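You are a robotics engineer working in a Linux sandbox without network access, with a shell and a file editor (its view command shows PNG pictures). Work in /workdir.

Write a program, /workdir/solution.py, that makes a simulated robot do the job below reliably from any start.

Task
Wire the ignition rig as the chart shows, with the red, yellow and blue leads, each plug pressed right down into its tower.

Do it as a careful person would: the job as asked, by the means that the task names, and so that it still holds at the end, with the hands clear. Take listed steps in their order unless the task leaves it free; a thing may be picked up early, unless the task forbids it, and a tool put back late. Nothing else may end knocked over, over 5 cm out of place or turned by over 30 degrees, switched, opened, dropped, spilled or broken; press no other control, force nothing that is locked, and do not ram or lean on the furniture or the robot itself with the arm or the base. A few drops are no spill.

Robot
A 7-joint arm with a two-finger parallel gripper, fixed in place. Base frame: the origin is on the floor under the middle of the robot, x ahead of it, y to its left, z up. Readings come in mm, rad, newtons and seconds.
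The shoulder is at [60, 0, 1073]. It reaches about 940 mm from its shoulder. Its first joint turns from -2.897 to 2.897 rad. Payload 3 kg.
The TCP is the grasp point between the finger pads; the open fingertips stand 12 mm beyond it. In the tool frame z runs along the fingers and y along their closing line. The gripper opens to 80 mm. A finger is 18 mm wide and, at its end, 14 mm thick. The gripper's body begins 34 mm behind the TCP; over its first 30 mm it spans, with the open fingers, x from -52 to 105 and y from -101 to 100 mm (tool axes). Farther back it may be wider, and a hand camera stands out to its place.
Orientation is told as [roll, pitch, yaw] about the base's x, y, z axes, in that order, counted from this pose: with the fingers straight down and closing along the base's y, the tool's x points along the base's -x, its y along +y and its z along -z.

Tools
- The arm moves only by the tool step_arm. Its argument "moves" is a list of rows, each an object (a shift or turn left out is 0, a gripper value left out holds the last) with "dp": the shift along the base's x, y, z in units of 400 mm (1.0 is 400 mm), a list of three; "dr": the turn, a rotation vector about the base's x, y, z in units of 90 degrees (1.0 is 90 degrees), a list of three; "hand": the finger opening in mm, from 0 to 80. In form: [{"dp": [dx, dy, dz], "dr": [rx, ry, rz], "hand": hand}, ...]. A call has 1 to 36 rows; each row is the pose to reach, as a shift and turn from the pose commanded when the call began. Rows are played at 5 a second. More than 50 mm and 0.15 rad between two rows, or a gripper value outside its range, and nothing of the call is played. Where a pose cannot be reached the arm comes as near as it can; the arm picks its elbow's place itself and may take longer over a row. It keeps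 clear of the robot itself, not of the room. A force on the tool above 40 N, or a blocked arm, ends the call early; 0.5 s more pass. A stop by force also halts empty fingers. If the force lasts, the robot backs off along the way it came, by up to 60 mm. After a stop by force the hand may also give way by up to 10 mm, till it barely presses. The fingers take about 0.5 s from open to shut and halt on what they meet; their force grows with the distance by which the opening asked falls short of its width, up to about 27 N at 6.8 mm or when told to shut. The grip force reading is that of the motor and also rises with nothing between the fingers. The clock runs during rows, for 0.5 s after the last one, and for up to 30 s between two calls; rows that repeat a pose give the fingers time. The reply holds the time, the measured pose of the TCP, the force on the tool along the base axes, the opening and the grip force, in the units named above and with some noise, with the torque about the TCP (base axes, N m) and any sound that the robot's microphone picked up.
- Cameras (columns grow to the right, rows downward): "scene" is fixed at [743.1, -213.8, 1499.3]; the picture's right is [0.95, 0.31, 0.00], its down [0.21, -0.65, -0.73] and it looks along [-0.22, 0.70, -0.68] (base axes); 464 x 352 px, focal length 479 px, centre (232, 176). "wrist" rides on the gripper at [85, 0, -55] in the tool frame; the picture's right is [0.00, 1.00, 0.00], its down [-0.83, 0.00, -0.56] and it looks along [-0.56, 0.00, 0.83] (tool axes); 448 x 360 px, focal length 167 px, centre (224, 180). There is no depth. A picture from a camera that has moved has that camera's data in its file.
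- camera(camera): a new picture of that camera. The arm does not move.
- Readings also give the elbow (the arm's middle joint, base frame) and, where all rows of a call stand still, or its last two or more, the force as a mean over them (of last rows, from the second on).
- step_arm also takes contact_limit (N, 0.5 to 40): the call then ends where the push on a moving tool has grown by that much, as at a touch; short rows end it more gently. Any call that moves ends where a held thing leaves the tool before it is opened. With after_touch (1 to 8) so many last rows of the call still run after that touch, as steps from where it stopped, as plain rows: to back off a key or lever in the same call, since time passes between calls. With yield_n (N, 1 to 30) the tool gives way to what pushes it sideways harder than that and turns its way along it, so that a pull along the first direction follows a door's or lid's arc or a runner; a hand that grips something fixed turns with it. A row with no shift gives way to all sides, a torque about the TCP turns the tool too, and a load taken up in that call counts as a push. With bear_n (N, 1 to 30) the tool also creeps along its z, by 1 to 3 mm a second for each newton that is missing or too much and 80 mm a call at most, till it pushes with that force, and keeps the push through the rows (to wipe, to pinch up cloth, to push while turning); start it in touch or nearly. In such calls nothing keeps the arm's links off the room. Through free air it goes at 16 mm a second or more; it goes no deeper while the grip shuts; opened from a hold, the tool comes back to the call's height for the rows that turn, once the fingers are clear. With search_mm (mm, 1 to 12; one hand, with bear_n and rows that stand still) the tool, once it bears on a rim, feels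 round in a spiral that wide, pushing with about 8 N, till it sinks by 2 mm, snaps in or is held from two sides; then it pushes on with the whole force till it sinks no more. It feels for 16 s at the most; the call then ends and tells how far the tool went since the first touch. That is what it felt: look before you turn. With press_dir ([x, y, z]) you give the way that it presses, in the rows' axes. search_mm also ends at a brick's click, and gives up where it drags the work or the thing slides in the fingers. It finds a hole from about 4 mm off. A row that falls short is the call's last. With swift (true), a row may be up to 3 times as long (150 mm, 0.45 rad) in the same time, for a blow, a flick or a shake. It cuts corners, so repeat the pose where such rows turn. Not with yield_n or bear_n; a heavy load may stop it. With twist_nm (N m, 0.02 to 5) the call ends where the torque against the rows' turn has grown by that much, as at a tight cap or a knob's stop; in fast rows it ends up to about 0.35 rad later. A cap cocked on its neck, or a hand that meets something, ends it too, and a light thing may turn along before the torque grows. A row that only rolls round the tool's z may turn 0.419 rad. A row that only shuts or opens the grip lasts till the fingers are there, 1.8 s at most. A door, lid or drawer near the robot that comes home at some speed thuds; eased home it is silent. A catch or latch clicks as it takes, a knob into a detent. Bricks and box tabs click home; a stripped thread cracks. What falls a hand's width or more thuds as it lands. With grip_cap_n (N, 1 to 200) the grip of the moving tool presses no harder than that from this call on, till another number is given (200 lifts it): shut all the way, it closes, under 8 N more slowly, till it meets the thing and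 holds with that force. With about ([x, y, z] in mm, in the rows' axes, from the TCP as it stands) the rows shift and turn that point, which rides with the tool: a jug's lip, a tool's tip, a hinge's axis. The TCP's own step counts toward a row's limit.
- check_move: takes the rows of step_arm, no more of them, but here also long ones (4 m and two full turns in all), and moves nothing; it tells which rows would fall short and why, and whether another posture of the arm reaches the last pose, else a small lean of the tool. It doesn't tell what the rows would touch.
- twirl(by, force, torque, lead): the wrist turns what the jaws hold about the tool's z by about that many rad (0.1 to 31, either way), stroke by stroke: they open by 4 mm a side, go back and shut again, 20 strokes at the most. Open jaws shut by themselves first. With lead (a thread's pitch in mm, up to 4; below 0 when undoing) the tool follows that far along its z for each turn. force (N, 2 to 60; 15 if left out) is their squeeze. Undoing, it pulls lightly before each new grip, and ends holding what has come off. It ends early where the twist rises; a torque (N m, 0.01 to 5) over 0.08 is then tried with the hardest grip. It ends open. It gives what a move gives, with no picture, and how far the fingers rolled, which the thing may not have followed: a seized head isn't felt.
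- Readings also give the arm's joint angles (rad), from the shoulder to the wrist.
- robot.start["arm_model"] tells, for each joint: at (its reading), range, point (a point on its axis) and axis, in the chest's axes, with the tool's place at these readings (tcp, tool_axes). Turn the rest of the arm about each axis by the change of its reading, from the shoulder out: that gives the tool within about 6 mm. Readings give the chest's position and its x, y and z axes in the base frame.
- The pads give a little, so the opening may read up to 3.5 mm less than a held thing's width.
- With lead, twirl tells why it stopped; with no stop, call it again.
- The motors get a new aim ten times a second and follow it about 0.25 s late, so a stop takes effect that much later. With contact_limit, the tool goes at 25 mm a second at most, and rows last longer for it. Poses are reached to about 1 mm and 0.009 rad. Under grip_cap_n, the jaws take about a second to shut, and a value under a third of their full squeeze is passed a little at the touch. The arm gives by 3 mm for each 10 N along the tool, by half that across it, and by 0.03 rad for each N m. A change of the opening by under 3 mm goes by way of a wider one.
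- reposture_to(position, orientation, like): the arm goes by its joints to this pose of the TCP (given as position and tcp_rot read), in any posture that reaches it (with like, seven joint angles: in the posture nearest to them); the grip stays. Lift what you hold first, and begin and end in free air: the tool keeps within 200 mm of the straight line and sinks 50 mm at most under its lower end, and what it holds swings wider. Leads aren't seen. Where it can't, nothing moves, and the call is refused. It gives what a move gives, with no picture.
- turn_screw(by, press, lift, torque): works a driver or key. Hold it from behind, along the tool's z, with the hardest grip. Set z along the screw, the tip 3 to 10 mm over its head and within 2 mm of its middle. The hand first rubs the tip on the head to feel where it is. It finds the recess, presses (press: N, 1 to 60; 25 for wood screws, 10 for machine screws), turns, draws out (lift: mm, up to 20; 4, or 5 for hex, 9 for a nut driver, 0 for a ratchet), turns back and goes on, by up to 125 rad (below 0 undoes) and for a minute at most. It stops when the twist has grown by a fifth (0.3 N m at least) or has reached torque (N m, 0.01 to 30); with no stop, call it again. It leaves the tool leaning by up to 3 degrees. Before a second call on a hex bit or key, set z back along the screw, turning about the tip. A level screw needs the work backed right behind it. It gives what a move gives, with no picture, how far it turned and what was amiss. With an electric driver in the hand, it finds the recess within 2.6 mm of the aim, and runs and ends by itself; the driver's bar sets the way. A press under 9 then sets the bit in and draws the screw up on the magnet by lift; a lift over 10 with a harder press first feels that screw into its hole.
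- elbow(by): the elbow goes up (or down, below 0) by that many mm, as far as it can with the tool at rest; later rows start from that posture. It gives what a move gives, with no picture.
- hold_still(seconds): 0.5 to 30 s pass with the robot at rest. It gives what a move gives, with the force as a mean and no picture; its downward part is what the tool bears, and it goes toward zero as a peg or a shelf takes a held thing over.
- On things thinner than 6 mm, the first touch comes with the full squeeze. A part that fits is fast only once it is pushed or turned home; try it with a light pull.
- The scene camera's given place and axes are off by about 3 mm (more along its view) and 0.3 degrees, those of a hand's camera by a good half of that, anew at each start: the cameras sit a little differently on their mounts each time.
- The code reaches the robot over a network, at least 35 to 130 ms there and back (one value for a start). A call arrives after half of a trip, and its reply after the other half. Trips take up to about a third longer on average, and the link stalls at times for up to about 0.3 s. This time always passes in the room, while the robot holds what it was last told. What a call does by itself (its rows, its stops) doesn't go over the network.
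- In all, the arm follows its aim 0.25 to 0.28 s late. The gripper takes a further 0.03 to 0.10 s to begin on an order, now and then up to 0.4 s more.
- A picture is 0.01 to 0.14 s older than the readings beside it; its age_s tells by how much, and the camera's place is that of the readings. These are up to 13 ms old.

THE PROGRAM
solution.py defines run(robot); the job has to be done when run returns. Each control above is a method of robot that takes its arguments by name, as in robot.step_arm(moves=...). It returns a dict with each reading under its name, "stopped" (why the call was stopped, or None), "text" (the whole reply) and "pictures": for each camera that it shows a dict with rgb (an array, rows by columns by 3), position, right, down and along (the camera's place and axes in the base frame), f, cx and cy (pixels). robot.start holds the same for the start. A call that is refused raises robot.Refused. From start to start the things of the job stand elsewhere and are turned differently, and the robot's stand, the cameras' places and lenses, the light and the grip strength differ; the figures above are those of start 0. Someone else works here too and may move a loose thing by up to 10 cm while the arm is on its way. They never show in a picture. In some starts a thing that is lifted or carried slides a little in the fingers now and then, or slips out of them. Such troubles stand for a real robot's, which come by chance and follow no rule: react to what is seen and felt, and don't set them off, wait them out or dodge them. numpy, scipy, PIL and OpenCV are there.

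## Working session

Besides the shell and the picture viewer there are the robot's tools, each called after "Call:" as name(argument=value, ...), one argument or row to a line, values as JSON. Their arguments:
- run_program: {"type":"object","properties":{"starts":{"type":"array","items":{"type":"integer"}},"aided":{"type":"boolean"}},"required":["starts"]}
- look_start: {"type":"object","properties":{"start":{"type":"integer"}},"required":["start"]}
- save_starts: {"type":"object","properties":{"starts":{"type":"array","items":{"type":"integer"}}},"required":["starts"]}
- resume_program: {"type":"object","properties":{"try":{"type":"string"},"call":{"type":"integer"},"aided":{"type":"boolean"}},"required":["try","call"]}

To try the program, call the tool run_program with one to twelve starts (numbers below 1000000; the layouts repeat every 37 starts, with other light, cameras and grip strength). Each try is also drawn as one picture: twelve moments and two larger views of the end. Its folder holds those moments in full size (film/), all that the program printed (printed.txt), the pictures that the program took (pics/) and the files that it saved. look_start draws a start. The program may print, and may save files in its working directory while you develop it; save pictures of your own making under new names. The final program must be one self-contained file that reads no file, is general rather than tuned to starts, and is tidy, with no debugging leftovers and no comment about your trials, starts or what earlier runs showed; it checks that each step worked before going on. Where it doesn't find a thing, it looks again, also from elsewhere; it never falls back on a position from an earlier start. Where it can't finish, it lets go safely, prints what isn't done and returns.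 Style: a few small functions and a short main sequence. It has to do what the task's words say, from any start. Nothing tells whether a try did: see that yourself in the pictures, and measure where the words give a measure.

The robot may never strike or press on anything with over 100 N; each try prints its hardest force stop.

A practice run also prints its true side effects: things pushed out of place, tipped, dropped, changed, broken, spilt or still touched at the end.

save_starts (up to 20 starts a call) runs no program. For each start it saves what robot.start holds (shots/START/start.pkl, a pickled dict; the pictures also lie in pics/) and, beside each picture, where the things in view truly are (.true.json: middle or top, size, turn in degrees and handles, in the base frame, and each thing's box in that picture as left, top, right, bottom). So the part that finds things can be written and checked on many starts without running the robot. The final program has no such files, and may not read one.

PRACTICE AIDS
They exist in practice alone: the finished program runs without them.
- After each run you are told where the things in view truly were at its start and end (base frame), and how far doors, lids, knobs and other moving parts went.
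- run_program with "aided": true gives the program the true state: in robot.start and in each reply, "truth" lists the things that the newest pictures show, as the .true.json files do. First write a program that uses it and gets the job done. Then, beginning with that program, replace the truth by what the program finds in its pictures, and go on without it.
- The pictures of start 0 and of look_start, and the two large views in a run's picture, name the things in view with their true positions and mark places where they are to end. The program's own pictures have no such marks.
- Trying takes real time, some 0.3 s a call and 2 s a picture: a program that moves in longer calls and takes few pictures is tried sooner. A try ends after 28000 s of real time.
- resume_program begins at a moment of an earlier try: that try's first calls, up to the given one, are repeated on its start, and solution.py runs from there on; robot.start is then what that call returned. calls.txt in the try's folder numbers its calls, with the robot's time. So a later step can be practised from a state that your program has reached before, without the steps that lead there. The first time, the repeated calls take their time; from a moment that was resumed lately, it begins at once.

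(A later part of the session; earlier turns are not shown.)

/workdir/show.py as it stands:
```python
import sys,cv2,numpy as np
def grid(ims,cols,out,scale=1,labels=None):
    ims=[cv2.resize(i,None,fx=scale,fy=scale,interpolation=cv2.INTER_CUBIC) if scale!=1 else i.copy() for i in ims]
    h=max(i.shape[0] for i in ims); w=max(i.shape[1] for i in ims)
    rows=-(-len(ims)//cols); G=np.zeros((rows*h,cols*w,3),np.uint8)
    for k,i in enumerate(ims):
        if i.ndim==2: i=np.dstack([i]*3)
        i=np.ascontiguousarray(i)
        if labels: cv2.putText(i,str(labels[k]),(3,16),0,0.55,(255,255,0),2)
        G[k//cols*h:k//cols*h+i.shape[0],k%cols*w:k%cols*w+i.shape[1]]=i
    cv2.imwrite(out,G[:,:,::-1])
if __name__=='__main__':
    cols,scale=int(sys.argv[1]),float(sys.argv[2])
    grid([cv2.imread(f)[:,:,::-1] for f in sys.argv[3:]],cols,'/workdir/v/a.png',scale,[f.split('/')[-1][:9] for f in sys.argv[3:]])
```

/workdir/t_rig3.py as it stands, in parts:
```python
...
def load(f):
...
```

View /workdir/v/a.png

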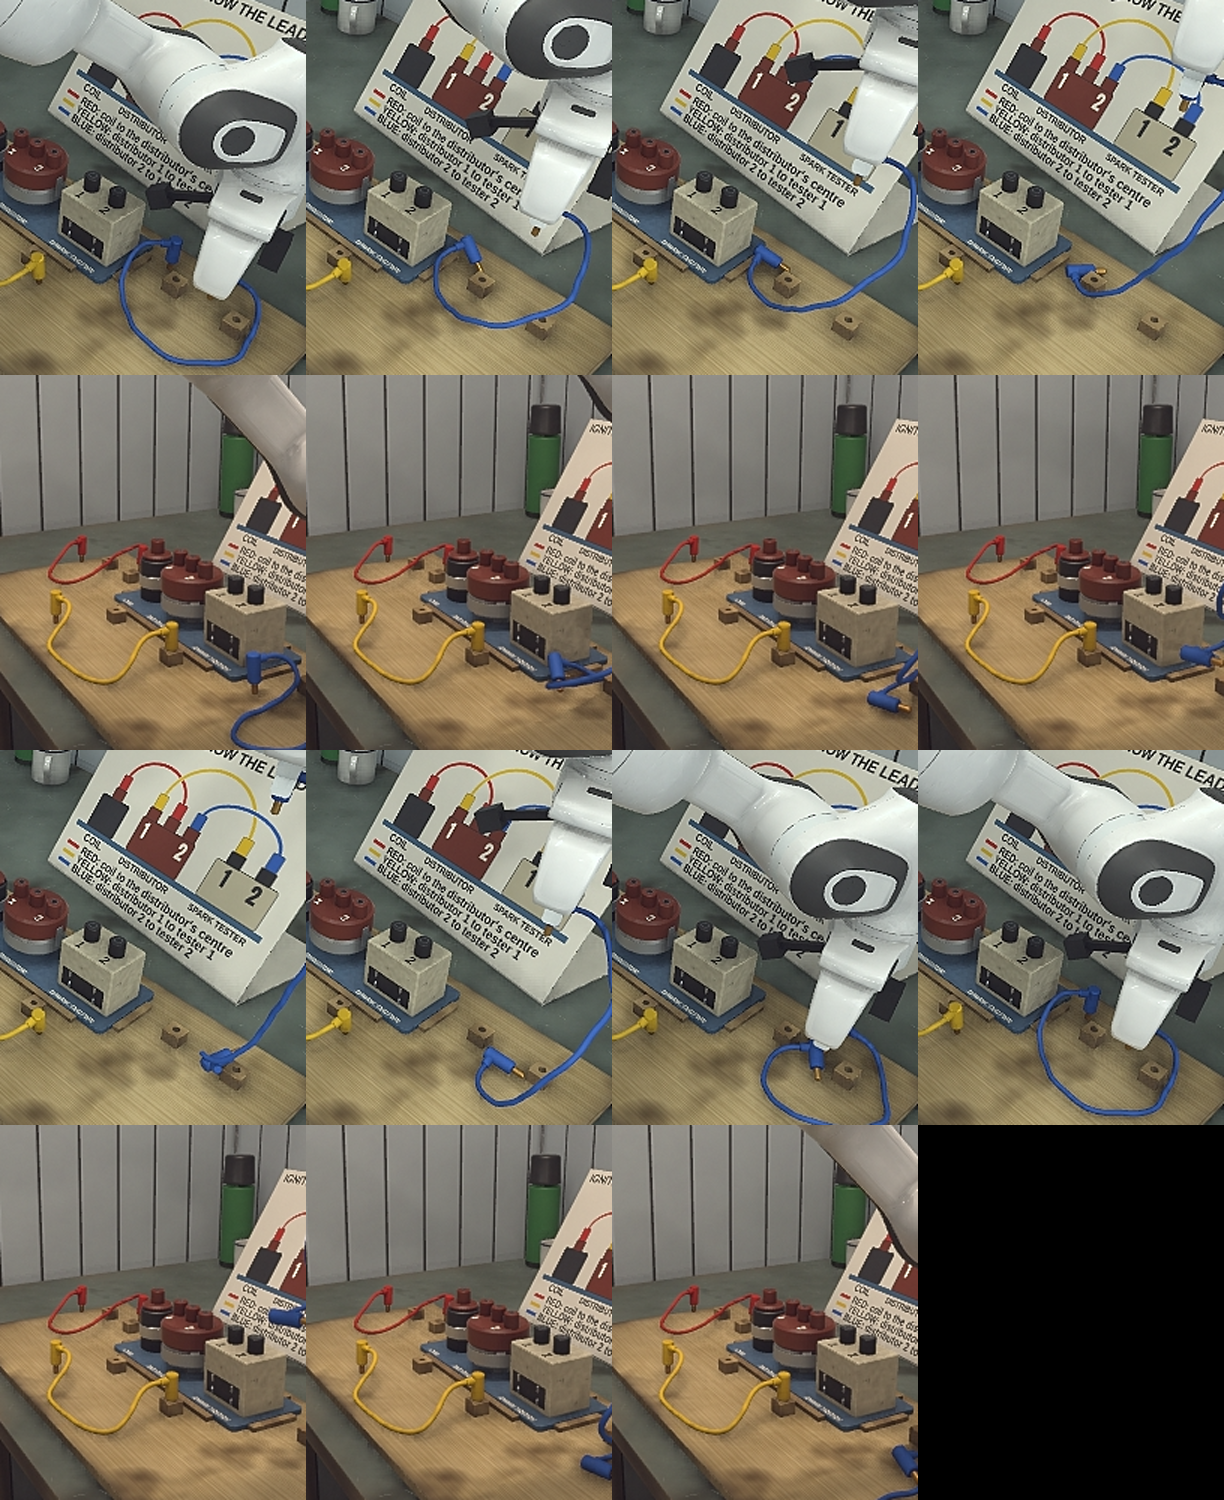

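```bash
cd /workdir; sed -n '/^108 plan/,/^134/p' runs/011_start16/log.txt | cut -c1-150; sed -n '/^147 plan/,/^160/p' runs/011_start27/log.txt | cut -c1-150;  python3 - <<'E'
import pickle,numpy as np
s=pickle.load(open('/workdir/shots/3/start.pkl','rb')); print(s.keys()); print(s['arm_model'])
E
python3 show.py 3 1 $(ls runs/011_start24/pics/*wrist.png | sed -n 2,7p)
```

```text
108 plan coil cost 22.4 from [-132.  -72.  -85.] tcp [-2.  7.  9.] spin -255 lean 75 picklean 13 outlet 50 turn -120
111 pre red err [-0.7 -0.1 -0.5] yaw-2 tilt 63/66 0.96
114 shut 15.1 [ 0.3 -0.3 -0.4]
118 hold red err [ 0.  -0.5 -3.7] yaw-23 tilt 0/4 15.0
119    ! in row 9: limit [] [ 0.  1. -1.]
119 touch [-0.5 -0.7  8.2] [ 0.  1. -1.]
120    ! in row 6: it sank and bears again, or is held from two sides [] [1. 2. 1.]
120 search [-0.2 -1.   1.7] [1. 2. 1.]
134 cand yellow err [-0.4 -0.9  0. ] yaw-2 tilt 13/14 [0.96 1.05 0.99 0.95] 7.1
147 plan distributor 1 cost 2.6 from [-106. -168.  -70.] tcp [ 0.  0. 22.] spin -180 lean 0 picklean 2 outlet -50 turn -61
150 pre yellow err [-0.4  0.2 -0.1] yaw+1 tilt 2/2 0.94
153 shut 15.1 [-0.1 -0.5 -0.4]
156 hold yellow err [ 0.7  0.3 -0.1] yaw+1 tilt 0/0 15.1
157    ! in row 4: limit [] [-1. -0.  2.]
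157 touch [-1.  -0.2 19.8] [-1. -0.  2.]
158    ! in row 6: it sank and bears again, or is held from two sides [] [-0. -1.  5.]
158 search [-7.8  3.  14.8] [-0. -1.  5.]
172 cand yellow err [-1.  -0.2  0.6] yaw-1 tilt 4/5 [0.96 0.98 1.   0.94] 7.2
172 cand yellow err [-0.9 -0.1  2.7] yaw-1 tilt 40/35 [0.93 0.88 0.94 0.92] 5.4
172 options [6.4, 12.1]
181 close yellow err [-0.8 -0.2  0.1] yaw-1 tilt 4/5 [0.97 0.97 1.   0.94 0.94 0.95 0.95]
182 check every row is in reach
182 plan distributor 1 cost 6.8 from [ 77. -90. -65.] tcp [ 0.  0. 22.] spin 0 lean 0 picklean 14 outlet -150 turn -9
185 pre yellow err [-0.8 -0.2  0.1] yaw-1 tilt 4/5 0.92
188 shut 16.2 [-0.   1.9  1.4]
189    ! in row 1: limit [] [ 1. -3.  0.]
189 carry stopped in row 1: the force on the tool changed by as much as was asked; the commanded pose now lies on the row's line, as far along as the 
190 TROUBLE the lead caught on something
202 cand yellow err [-0.7  0.3  0.3] yaw-1 tilt 5/5 [0.92 0.97 1.   0.95] 6.7
202 cand yellow err [ 0.4 -0.1  0.8] yaw-0 tilt 37/36 [0.89 0.97 0.93 0.95] 5.9
202 options [3.3, 6.9]
211 close yellow err [-0.7  0.2 -0.2] yaw-1 tilt 4/5 [0.92 0.97 1.   0.96 0.95 0.97 0.94]
212 check every row is in reach
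212 plan tester 1 cost 3.7 from [ 77. -90. -65.] tcp [ 0.  0. 22.] spin 0 lean 15 picklean 20 outlet -120 turn 22
215 pre yellow err [-0.7  0.2 -0.2] yaw-1 tilt 4/5 0.96
218 shut 16.2 [0.1 1.4 0.6]
219    ! in row 1: limit [] [ 0. -1.  2.]
219 carry stopped in row 1: the force on the tool changed by as much as was asked; the commanded pose now lies on the row's line, as far along as the 
220 TROUBLE the lead caught on something
232 cand yellow err [-1.1  0.2  0.7] yaw-1 tilt 5/5 [0.92 0.97 1.01 0.96] 7.1
232 cand yellow err [ 0.8 -0.1  0.3] yaw-0 tilt 37/37 [0.91 0.94 0.96 0.94] 5.1
232 options [3.3, 11.7]
241 close yellow err [-1.1 -0.1  0.5] yaw-2 tilt 5/5 [0.92 0.97 1.   0.96 0.95 0.96 0.94]
242 check every row is in reach
242 plan tester 1 cost 3.3 from [ 77. -90. -64.] tcp [ 0.  0. 22.] spin 0 lean 15 picklean 21 outlet -110 turn 31
245 pre yellow err [-1.1 -0.1  0.5] yaw-2 tilt 5/5 0.95
248 shut 16.8 [1.  1.4 0. ]
249    ! in row 1: limit [] [ 0. -4.  1.]
249 carry stopped in row 1: the force on the tool changed by as much as was asked; the commanded pose now lies on the row's line, as far along as the 
250 TROUBLE the lead caught on something
262 cand blue err [-0.2 -0.1  1.5] yaw-0 tilt 4/4 [0.93 0.96 0.95 0.93] 6.6
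262 cand blue err [-0.5  0.4  0.2] yaw+0 tilt 22/25 [0.98 0.96 0.9  0.95] 6.5
262 options [2.2, 1.5]
271 close blue err [-0.5  0.5 -0.2] yaw-0 tilt 23/25 [0.98 0.96 0.89 0.94 0.97 0.95 0.96]
272 check every row is in reach
272 plan distributor 2 cost 1.5 from [328.  16. -72.] tcp [ 0.  0. 22.] spin -180 lean 15 picklean 19 outlet -40 turn 127
276 pre blue err [-0.5  0.5 -0.2] yaw-0 tilt 23/25 0.94
279 shut 15.1 [ 0.7  2.1 -0.7]
283 hold blue err [-0.3 -1.5  0.2] yaw-1 tilt 1/2 15.1
284    ! in row 7: limit [] [ 0. -1.  0.]
284 touch [ 0.  -0.4 12.4] [ 0. -1.  0.]
285    ! in row 6: it sank and bears again, or is held from two sides ['heard: snap'] [-0.  1. -0.]
285 search [ 1.5  0.4 -1.1] [-0.  1. -0.]
299 cand blue err [-0.6 -0.2 -0.1] yaw+3 tilt 68/74 [0.93 0.95 0.93 0.96] 7.7
299 options [None]
308 close blue err [-0.7 -0.3 -0.1] yaw+1 tilt 69/74 [0.93 0.94 0.93 0.96 0.97 0.95 0.97]
308 TROUBLE no way to grip the plug
320 cand blue err [-0.9 -0.2 -0.3] yaw-0 tilt 70/74 [0.97 0.97 0.96  nan] 7.7
320 options [None]
329 close blue err [-0.8 -0.4 -0.1] yaw-0 tilt 69/74 [0.97 0.97 0.97 0.92 0.98 0.95 0.97]
329 TROUBLE no way to grip the plug
dict_keys(['stopped', 'text', 'clock', 'position', 'tcp_rot', 'wrist_force', 'moment', 'gripper_width', 'grasp_force', 'joint angles', 'elbow', 'chest position', 'chest axes', 'pictures', 'arm_model'])
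{'at': [0.8498, -0.35168, 0.01204, 2.29912, 0.00436, 1.19398, 0.85957], 'range': [[-2.86234, 2.86234], [-1.72788, 1.72788], [-2.86234, 2.86234], [0.10472, 3.03687], [-2.86234, 2.86234], [-0.57596, 3.12414], [-3.64774, 2.07694]], 'point': [[60.0, 0.0, 0.0], [60.0, 0.0, 0.0], [-11.8, -81.8, 296.7], [38.5, -22.9, 325.1], [291.2, 270.8, 260.5], [291.2, 270.8, 260.5], [348.6, 337.5, 153.5]], 'axis': [[0.0, 0.0, 1.0], [-0.7512, 0.6601, 0.0], [-0.2273, -0.2587, 0.9388], [-0.7586, 0.6515, -0.0041], [0.607, 0.7044, -0.3679], [-0.7576, 0.6528, 0.0], [0.0, 0.0, -1.0]], 'slides': [False, False, False, False, False, False, False], 'tcp': [348.6, 337.5, 53.5], 'tool_axes': [[-1.0, 0.0, 0.0], [0.0, 1.0, 0.0], [0.0, 0.0, -1.0]]}
```

View /workdir/v/a.png

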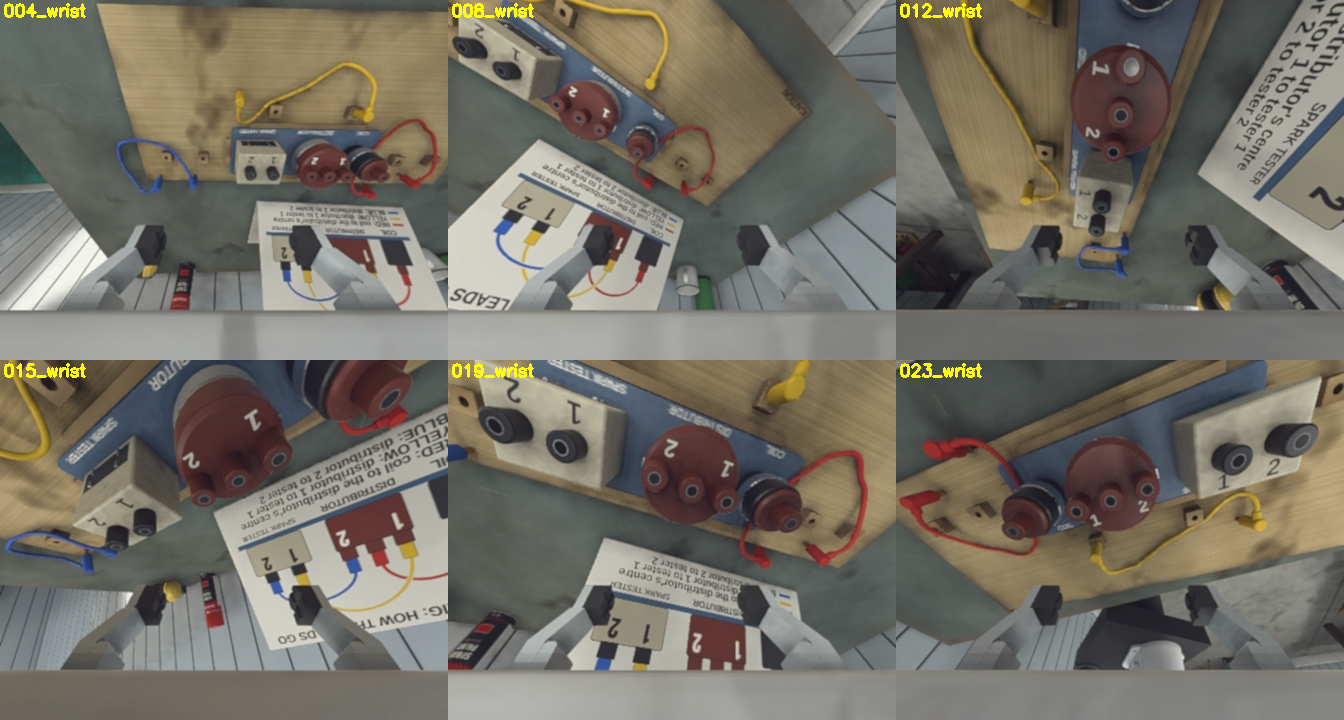

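```bash
cd /workdir; ls; ls src runs; cat build.sh; wc -l src/*
```

```text
ba.py
base.py
build.sh
cases.pkl
dbg.py
geo.py
lib.py
mont.py
pics
rigs.pkl
rigs9.pkl
runs
shots
show.py
solution.py
src
start0
sumclose.py
t_cases.py
t_close.py
t_col.py
t_col2.py
t_data.py
t_f2.py
t_fail.py
t_hand.py
t_hand2.py
t_mc.py
t_none.py
t_plan.py
t_plug.py
t_rig.py
t_rig2.py
t_rig3.py
v
runs:
002_start1
004_start0
005_start3
006_start3
007_start3
008_start0
008_start10
008_start12
008_start20
008_start22
008_start30
008_start31
008_start33
008_start35
008_start4
008_start6
008_start7
009_start0
009_start10
009_start22
009_start30
009_start35
009_start4
010_start11
010_start16
010_start24
010_start27
010_start8
010_start9
011_start11
011_start16
011_start24
011_start27
011_start8
011_start9
012_start16
012_start27

src:
a_head.py
b_rig.py
c_plug.py
d_arm.py
e_world.py
f_plan.py
g_act.py
x_collect.py
x_debug.py
y_exp1.py
#!/bin/bash
cd /workdir
if [ "$1" = final ]; then cat src/[a-h]_*.py | grep -v '#DBG' > solution.py; else cat src/[a-h]_*.py src/x_debug.py > solution.py; fi
python3 -c "import ast;ast.parse(open('solution.py').read())" && wc -l solution.py
  131 src/a_head.py
   89 src/b_rig.py
  234 src/c_plug.py
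  100 src/d_arm.py
  163 src/e_world.py
   98 src/f_plan.py
  142 src/g_act.py
   21 src/x_collect.py
   60 src/x_debug.py
   24 src/y_exp1.py
 1062 total
```

```bash
cd /workdir/src; cat a_head.py b_rig.py c_plug.py
```

```text
"""Wires the ignition rig: finds each plug with the hand camera and presses it into its tower.

Lengths are in mm and angles in degrees. A pose is a 4 x 4 matrix. The rig's frame has x along the
row of towers (coil to tester), y towards the chart and z = 0 at the towers' tops. A plug's frame
has its origin where the pin leaves the boot, z up the boot and x along the cable's outlet.
"""
from collections import namedtuple

import cv2
import numpy as np
from scipy import ndimage
from scipy.optimize import least_squares, minimize
from scipy.spatial import cKDTree
from scipy.spatial.transform import Rotation

TOWERS = {'coil': -112, 'distributor 1': -47, 'distributor centre': -16, 'distributor 2': 15,
          'tester 1': 82, 'tester 2': 122}
BOARD, BENCH = -100, -114
USUAL_TOWER_HEIGHT = 855
CHART_SLOPE = 63

# Solids of the rig and its board: (x, y, half length, half width, corner radius, top).
SOLIDS = np.array(
    [(x, 0, 10, 10, 10, 0) for x in TOWERS.values()]
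    + [(-112, 0, 26, 26, 26, -23), (-16, 0, 43, 43, 43, -20), (103, 0, 41, 32, 0, -20),
       (0, 0, 155, 55, 0, -94), (0, 0, 120, 67, 0, -90), (0, 0, 167, 32, 0, -90), (0, -75, 360, 155, 0, BOARD)]
    + [(x, y, 11, 11, 0, -82) for x, y in ((-290, 10), (-214, 10), (-75, -90), (75, -90), (214, 10), (290, 10))],
    float)

SHOULDER = np.array([60., 0, 1073])
DOWN = np.diag([-1., 1, -1])


# ---------------------------------------------------------------- geometry

def turn(axis, degrees):
    """Rotation matrices about 'x', 'y' or 'z'."""
    return Rotation.from_rotvec(np.multiply.outer(np.radians(degrees), np.eye(3)['xyz'.index(axis)])).as_matrix()


def pose(place=(0, 0, 0), axes=np.eye(3)):
    place = np.asarray(place, float)
    result = np.zeros(np.broadcast_shapes(place.shape[:-1], axes.shape[:-2]) + (4, 4))
    result[..., :3, :3], result[..., :3, 3], result[..., 3, 3] = axes, place, 1
    return result


def apply(frame, points):
    """Points of a frame (or of each of many frames) in its parent's coordinates."""
    points = np.asarray(points, float)
    shift = frame[..., :3, 3] if points.ndim == 1 else frame[..., None, :3, 3]
    return points @ np.swapaxes(frame[..., :3, :3], -1, -2) + shift


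def grid(*axes):
    return np.stack(np.meshgrid(*axes, indexing='ij'), -1).reshape(-1, len(axes)).astype(float)


def ring(radius, count, z=0):
    a = np.arange(count) * 2 * np.pi / count
    return np.stack([radius * np.cos(a), radius * np.sin(a), np.full(count, float(z))], 1)


def wrap(degrees, middle=0):
    return (degrees - middle + 180) % 360 - 180 + middle


def bearing(vector):
    return np.degrees(np.arctan2(vector[..., 1], vector[..., 0]))


def lift(heights):
    return pose(np.multiply.outer(heights, (0, 0, 1)))


def project(picture, points):
    """Pixel columns, rows and depths of points given in the base frame."""
    axes = np.array([picture['right'], picture['down'], picture['along']])
    local = (points - picture['position']) @ axes.T
    depth = np.maximum(local[..., 2], 1)
    return (picture['cx'] - .5 + picture['f'] * local[..., 0] / depth,
            picture['cy'] - .5 + picture['f'] * local[..., 1] / depth, depth)


def sample(image, column, row, outside=0.):
    """The image's values between pixels."""
    return ndimage.map_coordinates(image, [row, column], order=1, cval=outside)


# ---------------------------------------------------------------- finding the rig

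def log_colours(rgb):
    """Redness, blueness and (weighted down) brightness: light and colour cast only shift them."""
    r, g, b = np.moveaxis(np.log(np.asarray(rgb, np.float32) + 8), -1, 0)
    return np.stack([r - g, b - g, .3 * g])


def rig_frames(guesses):
    return pose(guesses[..., :3], turn('z', guesses[..., 3]))


def rig_likeness(picture, guesses):
    """Correlation of the picture with the colours of the rig's parts, for guesses (x, y, z, yaw)."""
    maroon, cream, steel_blue, wood = (120, 58, 54), (190, 180, 155), (75, 92, 120), (175, 142, 98)
    parts = [(np.vstack([ring(33, 12, -20), ring(15, 6, -20)]) + (-16, 0, 0), maroon),
             (ring(11, 6, -20) + (-112, 0, 0), maroon),
             (grid([70, 86, 103, 120, 136], [-24, 24], [-20]), cream),
             (grid([-145, -75, 45], [-45, 45], [-94]), steel_blue),
             (grid(np.arange(-140, 141, 28), [-44], [-94]), steel_blue),
             (grid(np.arange(-180, 181, 60), [-190, -130, -76], [BOARD]), wood),
             (grid([-250, -185, 185, 250], [-30, 50], [BOARD]), wood)]
    points = np.vstack([p for p, _ in parts])
    wanted = log_colours(np.vstack([np.tile(c, (len(p), 1)) for p, c in parts]))
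    wanted -= wanted.mean(1, keepdims=True)
    column, row, _ = project(picture, apply(rig_frames(guesses), points))
    seen = np.stack([sample(plane, column, row) for plane in log_colours(picture['rgb'])], 1)
    seen -= seen.mean(2, keepdims=True)
    return (seen * wanted).sum((1, 2)) / np.linalg.norm(wanted) / (np.linalg.norm(seen, axis=(1, 2)) + .1)


def rig_roughly(picture):
    """The best guess (x, y, z, yaw) of the rig in one picture and its likeness."""
    places = grid(np.arange(-300, 950, 12), np.arange(-950, 950, 12), [USUAL_TOWER_HEIGHT])
    redness = cv2.GaussianBlur(log_colours(picture['rgb'])[0], (0, 0), 4)
    places = places[np.argsort(-sample(redness, *project(picture, places - (0, 0, 20))[:2], -1))[:250]]
    yaws = np.arange(0, 360, 6)
    guesses = np.array([[*(p + shift), yaw] for yaw, shift in zip(yaws, turn('z', yaws) @ (16, 0, 0)) for p in places])
    best = guesses[rig_likeness(picture, guesses).argmax()]
    guesses = best + grid(np.arange(-14, 15, 2), np.arange(-14, 15, 2), [0], np.arange(-6, 7))
    likeness = rig_likeness(picture, guesses)
    return guesses[likeness.argmax()], likeness.max()


def shifted(picture, shift):
    """The picture with the hand camera's place corrected by a shift along the tool's axes."""
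    return dict(picture, position=picture['position'] + picture['tool'][:3, :3] @ shift)


def socket_contrast(picture, shade, guesses):
    """How well the sockets' bright rims show where guesses (x, y, z, yaw) put them."""
    points = np.array([[ring(r, 12) + (x, 0, 0) for r in (2.6, 5, 7.4)] for x in TOWERS.values()])
    column, row, _ = project(picture, apply(rig_frames(guesses), points.reshape(-1, 3)))
    hole, rim, tower = np.moveaxis(sample(shade, column, row, np.nan).reshape(-1, *points.shape[:3]), 2, 0)
    return np.nan_to_num(np.clip(rim - hole, -.2, .6) + np.clip(rim - tower, -.2, .3)).mean((1, 2))


def best_of(guesses, score):
    return guesses[np.concatenate([score(part) for part in np.array_split(guesses, len(guesses) // 4000 + 1)]).argmax()]


def around(guess, *spans):
    return guess + grid(*[np.linspace(-half, half, count) for half, count in spans])


def rig_closer(pictures, guess):
    """A better (x, y, z, yaw) of the rig from its colours in several pictures."""
    for spans in (((36, 13), (36, 13), (0, 1), (12, 9)), ((6, 5), (6, 5), (0, 1), (2, 5))):
        guess = best_of(around(guess, *spans), lambda g: sum(rig_likeness(p, g) for p in pictures))
    return guess


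def rig_exactly(pictures, guess):
    """The rig's (x, y, z, yaw), the hand camera's shift on its mount and the sockets' contrast."""
    shades = [np.where(hand_mask(p), np.nan, np.log(p['rgb'][..., 1:].mean(-1) + 8)) for p in pictures]

    def contrast(guesses, shift=np.zeros(3)):
        return np.mean([socket_contrast(shifted(p, shift), s, guesses) for p, s in zip(pictures, shades)], 0)

    guess = best_of(around(guess, (14, 15), (14, 15), (9, 7), (4.8, 9)), contrast)
    found = np.r_[guess, 0, 0, 0]
    for size in (1.5, .5):
        fit = minimize(lambda x: .002 * x[4:] @ x[4:] - contrast(x[None, :4], x[4:])[0], found, method='Nelder-Mead',
                       options=dict(initial_simplex=np.vstack([found, found + size * np.eye(7)]), xatol=.03))
        found = fit.x
    return found[:4], found[4:], -fit.fun


def chart_frames(rig, guesses):
    """Frames on the middle of the chart's lower edge, y up its face, for guesses (x, y, yaw)."""
    place = np.stack([guesses[..., 0], guesses[..., 1], np.full(guesses.shape[:-1], BENCH)], -1)
    return rig @ pose(place, turn('z', guesses[..., 2]) @ turn('x', CHART_SLOPE))


def find_chart(pictures, rig):
    """The chart's (x, y, yaw) in the rig's frame: its white margin against what surrounds it."""
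    def margin(inset):
        return np.vstack([grid(np.linspace(-190, 190, 12), [inset], [0]),
                          grid([inset - 210, 210 - inset], np.linspace(20, 220, 6), [0])])

    def contrast(guesses, inset):
        total = 0
        for picture in pictures:
            white = cv2.dilate(np.log(picture['rgb'].min(-1) + 8.), np.ones((3, 3)))
            white[hand_mask(picture)] = np.nan
            inner, outer = (sample(white, *project(picture, apply(chart_frames(rig, guesses), margin(d)))[:2], np.nan)
                            for d in (inset, -inset))
            total = total + np.nansum(np.clip(inner - outer, -.6, .6), 1)
        return total

    guess = best_of(grid(np.arange(-300, 301, 15), np.arange(60, 300, 12), np.arange(-36, 37, 4)),
                    lambda g: contrast(g, 16))
    return best_of(guess + grid(np.arange(-18, 19, 3), np.arange(-15, 16, 3), np.arange(-5, 6)),
                   lambda g: contrast(g, 6))


def hand_mask(picture):
    """Pixels of a hand camera's picture that the hand itself covers."""
    mask = np.zeros(picture['rgb'].shape[:2], np.uint8)
    if 'tool' in picture:
        inner = picture['opening'] / 2
        parts = [grid([-18, 18], [-101, 101], [-36, -44])]
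        for side in (-1, 1):
            parts += [grid([-10, 10], [inner - .5, inner + 14], [-9, 13]) * (1, side, 1),
                      np.vstack([grid([-10, 10], [inner + 2, inner + 15], [-8]),
                                 grid([-12, 12], [inner + 5, inner + 29], [-36])]) * (1, side, 1)]
        for part in parts:
            corners = np.stack(project(picture, apply(picture['tool'], part))[:2], 1)
            cv2.fillConvexPoly(mask, cv2.convexHull(np.round(corners).astype(np.int32)), 1)
        mask[int(project(picture, apply(picture['tool'], (18, 0, -34)))[1]):] = 1
    return mask > 0


# ---------------------------------------------------------------- finding the leads

COLOURS = ('red', 'yellow', 'blue')
BOOT_LENGTH, PIN_LENGTH, OUTLET_HEIGHT = 34, 14, 26
# Cylinders of a plug: (middle, axis, half length, radius).
BOOT = ((0, 0, 17), 2, 17, 8)
OUTLET = ((8.5, 0, OUTLET_HEIGHT), 0, 8.5, 5)
CABLE_END = ((20, 0, OUTLET_HEIGHT), 0, 6, 3)
PIN = ((0, 0, -7), 2, 7, 4)


def outline_gap(points, solid):
    """Horizontal distance from points (rig frame) to a solid's outline, below zero within it."""
    x, y, length, width, corner, _ = solid
    a, b = abs(points[..., 0] - x) - length + corner, abs(points[..., 1] - y) - width + corner
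    return np.hypot(np.maximum(a, 0), np.maximum(b, 0)) + np.minimum(np.maximum(a, b), 0) - corner


def relief():
    """Height of the solids over a 1 mm raster from (-400, -250) to (400, 100) of the rig's frame."""
    cells = grid(np.arange(-400, 401), np.arange(-250, 101))
    return np.max([np.where(outline_gap(cells, s) < .5, s[5], BENCH) for s in SOLIDS], 0).reshape(801, 351)


RELIEF = relief()


def pixel_rays(picture, column, row):
    x, y = (column + .5 - picture['cx']) / picture['f'], (row + .5 - picture['cy']) / picture['f']
    rays = picture['along'] + x[..., None] * picture['right'] + y[..., None] * picture['down']
    return rays / np.linalg.norm(rays, axis=-1, keepdims=True)


def ground_seen(picture, rig):
    """For each pixel, the height (rig frame) at which its ray meets the rig, the board or the bench."""
    height, width = picture['rgb'].shape[:2]
    row, column = np.mgrid[.5:height:2, .5:width:2]
    rays, eye = pixel_rays(picture, column, row) @ rig[:3, :3], apply(np.linalg.inv(rig), picture['position'])
    slope = rays[..., :2] / np.minimum(rays[..., 2:], -.01)
    ground = np.full(row.shape, BENCH, np.float32)
    for z in np.arange(BENCH + 2, min(1, eye[2]), 2):
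        cell = np.clip(eye[:2] + slope * (z - eye[2]) + (400.5, 250.5), 0, (800, 350)).astype(int)
        ground[RELIEF[cell[..., 0], cell[..., 1]] >= z] = z
    return cv2.resize(ground, (width, height), interpolation=cv2.INTER_NEAREST)


def white_balance(pictures, rig):
    """Gains that take out the colour cast, judged by the wood of the board."""
    wood = np.vstack([p['rgb'][(ground_seen(p, rig) == BOARD) & ~hand_mask(p) & (p['rgb'].max(-1) < 250)]
                      for p in pictures]) + 1.
    return np.array([1.18, 1, .71]) / np.median(wood / wood[:, 1:2], 0)


def lead_masks(rgb, gains):
    """For each colour of lead, how much of each pixel it covers."""
    def square(size):
        return np.ones((size, size), np.uint8)

    smooth = cv2.GaussianBlur(rgb.astype(np.float32), (0, 0), .6)
    r, g, b = np.moveaxis(smooth * gains.astype(np.float32), -1, 0)
    yellowness = np.log((g + 3) / (b + 3)) - .8 * np.log((r + 3) / (g + 3))
    around = cv2.blur(cv2.morphologyEx(yellowness, cv2.MORPH_OPEN, square(41)), (15, 15))
    yellow = (yellowness > np.maximum(.43, around + .2)) & (r > .85 * g) & (r < 1.5 * g) & (g > 1.35 * b + 8)
    glare = (smooth[..., 1] > 246) & (smooth[..., 2] < 225) & (cv2.dilate(yellow.astype(np.uint8), square(11)) > 0)
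    masks = {}
    for colour, core, level in (('red', r + 6 > 2.25 * (g + 6), r - 1.9 * g),
                                ('yellow', yellow | glare, np.where(glare, 40, 1.8 * g - .67 * r - 1.65 * b)),
                                ('blue', b + 6 > 1.8 * (r + 6), b - 1.55 * r)):
        core = cv2.morphologyEx(core.astype(np.uint8), cv2.MORPH_OPEN, square(2), anchor=(0, 0))
        core = np.roll(core, (1, 1), (0, 1))
        high = np.maximum(cv2.dilate(level, square(5)), 5)
        low = np.minimum(cv2.erode(level, square(5)), -.3 * high)
        share = np.clip(((level - low) / (high - low) - .5) * 1.5 + .5, 0, 1)
        masks[colour] = np.maximum(share * cv2.dilate(core, square(5)), cv2.erode(core, square(3)))
    return masks


class View:
    """A picture with its leads marked, and with what hides things in it."""

    def __init__(self, picture, rig, gains):
        self.picture = picture
        self.cover = lead_masks(picture['rgb'], gains)
        self.ground = cv2.dilate(ground_seen(picture, rig), np.ones((3, 3))) + rig[2, 3]
        self.ground[hand_mask(picture)] = np.inf
        self.inside, self.screened = {}, {}
        for colour, cover in self.cover.items():
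            mask = cv2.resize(cover, None, fx=3, fy=3) > .5
            inward, outward = (cv2.distanceTransform(m.astype(np.uint8), cv2.DIST_L2, 5) for m in (mask, ~mask))
            self.inside[colour] = np.where(mask, inward - .5, .5 - outward)[1::3, 1::3] / 3
            others = np.max([c for name, c in self.cover.items() if name != colour], 0)
            self.screened[colour] = (cv2.dilate(others, np.ones((3, 3))) > .5) & (cover < .5)

    def depth_within(self, points, colours):
        """How far (mm) within each colour's outline the points appear; nan where they are hidden."""
        column, row, depth = project(self.picture, points)
        height, width = self.ground.shape
        i, j = np.clip(row + .5, 0, height - 1).astype(int), np.clip(column + .5, 0, width - 1).astype(int)
        seen = (i > 0) & (j > 0) & (i < height - 1) & (j < width - 1) & (points[..., 2] > self.ground[i, j])
        scale = np.linalg.norm(points - self.picture['position'], axis=-1)
        scale = depth * np.sqrt(depth / scale) / self.picture['f']
        return np.array([np.where(seen & ~self.screened[c][i, j], self.inside[c][i, j] * scale, np.nan)
                         for c in colours], np.float32)


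def carve(views, points, witnesses):
    """By colour, the points within a lead's outline in all views that show them, and how deep within."""
    least = np.full((len(COLOURS), len(points)), np.inf, np.float32)
    count = np.zeros(least.shape, int)
    for view in views:
        within = view.depth_within(points, COLOURS)
        least, count = np.fmin(least, within), count + np.isfinite(within)
        keep = (least > -1).any(0)
        points, least, count = points[keep], least[:, keep], count[:, keep]
    keep = (least > -1) & (count >= witnesses)
    return {colour: (points[k], depth[k]) for colour, k, depth in zip(COLOURS, keep, least)}


def cylinder_cover(eye, rays, cylinder, blur):
    """How far rays from the eye (plug frame) are covered by one of the plug's cylinders."""
    middle, axis, half, radius = cylinder
    offset = np.asarray(middle) - eye
    depth = rays @ offset
    sine = np.sqrt(np.maximum(1 - rays[:, axis] ** 2, 1e-6))
    along = abs(offset[axis] - depth * rays[:, axis]) / sine
    across = np.sqrt(np.maximum(offset @ offset - depth ** 2 - along ** 2, 0))
    cos, sin = ring(1, 24)[:7, :2].T[..., None]
    gap = ((along - half * sine) * cos + across * sin - radius * np.sqrt(1 - (sine * cos) ** 2)).max(0)
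    return .5 - .5 * np.tanh(gap / blur)


class Silhouettes:
    """The pixels around a plug in some views, to be matched by the plug's shape."""

    def __init__(self, views, colour, middle):
        self.parts = []
        for view in views:
            picture = view.picture
            column, row, depth = project(picture, middle)
            size = depth / picture['f']
            stride = 2 if size < .75 else 1
            rows, columns = np.mgrid[0:view.ground.shape[0]:stride, 0:view.ground.shape[1]:stride]
            near = (abs(rows - row) < 60 / size) & (abs(columns - column) < 60 / size)
            rows, columns = rows[near], columns[near]
            rays, offset = pixel_rays(picture, columns, rows), middle - picture['position']
            keep = ((np.linalg.norm(np.cross(rays, offset), axis=1) < 32) & (view.ground[rows, columns] < middle[2])
                    & ~view.screened[colour][rows, columns])
            if keep.sum() > 50:
                seen, weight = view.cover[colour][rows, columns][keep], min(size * stride, 1.5) / 20
                self.parts.append((picture['position'], rays[keep], seen, size, weight))

    def drawn(self, plug):
        inverse = np.linalg.inv(plug)
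        for place, rays, _, size, _ in self.parts:
            eye, rays = apply(inverse, place), rays @ plug[:3, :3]
            cover = np.max([cylinder_cover(eye, rays, c, .9 * size) for c in (BOOT, OUTLET, CABLE_END)], 0)
            yield cover * (1 - cylinder_cover(eye, rays, PIN, .9 * size)) if eye[2] < 0 else cover

    def misfit(self, plug):
        """Colour that the shape leaves over counts less than colour that it lacks: it may be cable."""
        return np.concatenate([np.zeros(0)] + [weight * (drawn - seen) * np.where(drawn > seen, 1, .7) for drawn, (
            _, _, seen, _, weight) in zip(self.drawn(plug), self.parts)])

    def cost(self, plug):
        return (self.misfit(plug) ** 2).sum()

    def overlaps(self, plug):
        """Per view, the share of the shape that shows the plug's colour (nan if little of it is seen)."""
        return np.array([(drawn * seen).sum() / (drawn ** 2).sum() if drawn.sum() * weight ** 2 > .2 else np.nan
                         for drawn, (_, _, seen, _, weight) in zip(self.drawn(plug), self.parts)])

    def agreement(self, plug):
        overlaps = self.overlaps(plug)
        return np.nanmean(np.minimum(overlaps, 1)) if np.isfinite(overlaps).any() else 0

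    def fit(self, plug, stiffness=.002, rounds=15):
        """The plug's pose that matches best near the given one."""
        def moved(x):
            return plug @ pose((0, 0, 17)) @ pose(x[:3], Rotation.from_rotvec(x[3:] / 20).as_matrix()) @ pose((0, 0, -17))

        return moved(least_squares(lambda x: np.r_[self.misfit(moved(x)), stiffness * x], np.zeros(6),
                                   max_nfev=rounds, diff_step=1e-3, x_scale=2, ftol=3e-3).x)


def boot_guesses(views, colour, places):
    """A few distinct poses of a boot, its middle at one of the places, that fit into the colour's outlines."""
    k = np.arange(120) + .5
    axes = turn('z', k * 137.508) @ turn('y', np.degrees(np.arccos(1 - k / 120)))
    boots = (pose(places)[:, None] @ pose(axes=axes) @ pose((0, 0, -17))).reshape(-1, 4, 4)
    points = apply(boots, [(0, 0, z) for z in (6, 13, 21, 28)])
    lack = np.array([np.clip(7.5 - view.depth_within(points, [colour])[0], 0, 7) for view in views])
    guesses = []
    for boot in boots[np.argsort(np.nan_to_num(lack, nan=1.5).sum((0, 2)))[:400]]:
        if len(guesses) < 3 and all(abs(boot[:3, 2] @ g[:3, 2]) < .87 for g in guesses):
            guesses.append(boot)
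    return guesses


def middle_of(plug):
    return apply(plug, (0, 0, BOOT_LENGTH / 2))


def fit_plug(pixels, boots):
    """The best fit near any of the boots, trying either end as the top and the outlet all round."""
    spins = pose(axes=turn('z', np.arange(0, 360, 24)))
    flip = pose((0, 0, BOOT_LENGTH), turn('x', 180))
    for rounds in (6, 15):
        groups = [boot @ end @ spins for boot in boots for end in (np.eye(4), flip)]
        starts = sorted((min(group, key=pixels.cost) for group in groups), key=pixels.cost)[:3]
        boots = [min((pixels.fit(start, rounds=rounds) for start in starts), key=pixels.cost)]
    return boots[0]


def find_plugs(views, colour, points, depths, count):
    """Up to count plugs among the carved points of a lead: its thick places that match a plug's shape."""
    points, depths = points[depths > 3.5], depths[depths > 3.5]
    found = []
    for _ in range(count + 2):
        if len(found) == count or depths.max(initial=0) < 4.5:
            break
        distance = np.linalg.norm(points - points[depths.argmax()], axis=1)
        near = np.flatnonzero(distance < 20)
        places = points[near[np.argsort(-depths[near])[:30]]]
        pixels = Silhouettes(views, colour, places.mean(0))
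        places = (places[:, None] + grid([-1, 1], [-1, 1], [0])).reshape(-1, 3)
        plug = fit_plug(pixels, boot_guesses(views, colour, places))
        note('cand', colour, plug, pixels.overlaps(plug).round(2), depths.max().round(1))  #DBG
        if pixels.agreement(plug) > .85:
            found.append(plug)
        keep = (distance > 12) & (np.linalg.norm(points - middle_of(plug), axis=1) > 22)
        points, depths = points[keep], depths[keep]
    return found
```

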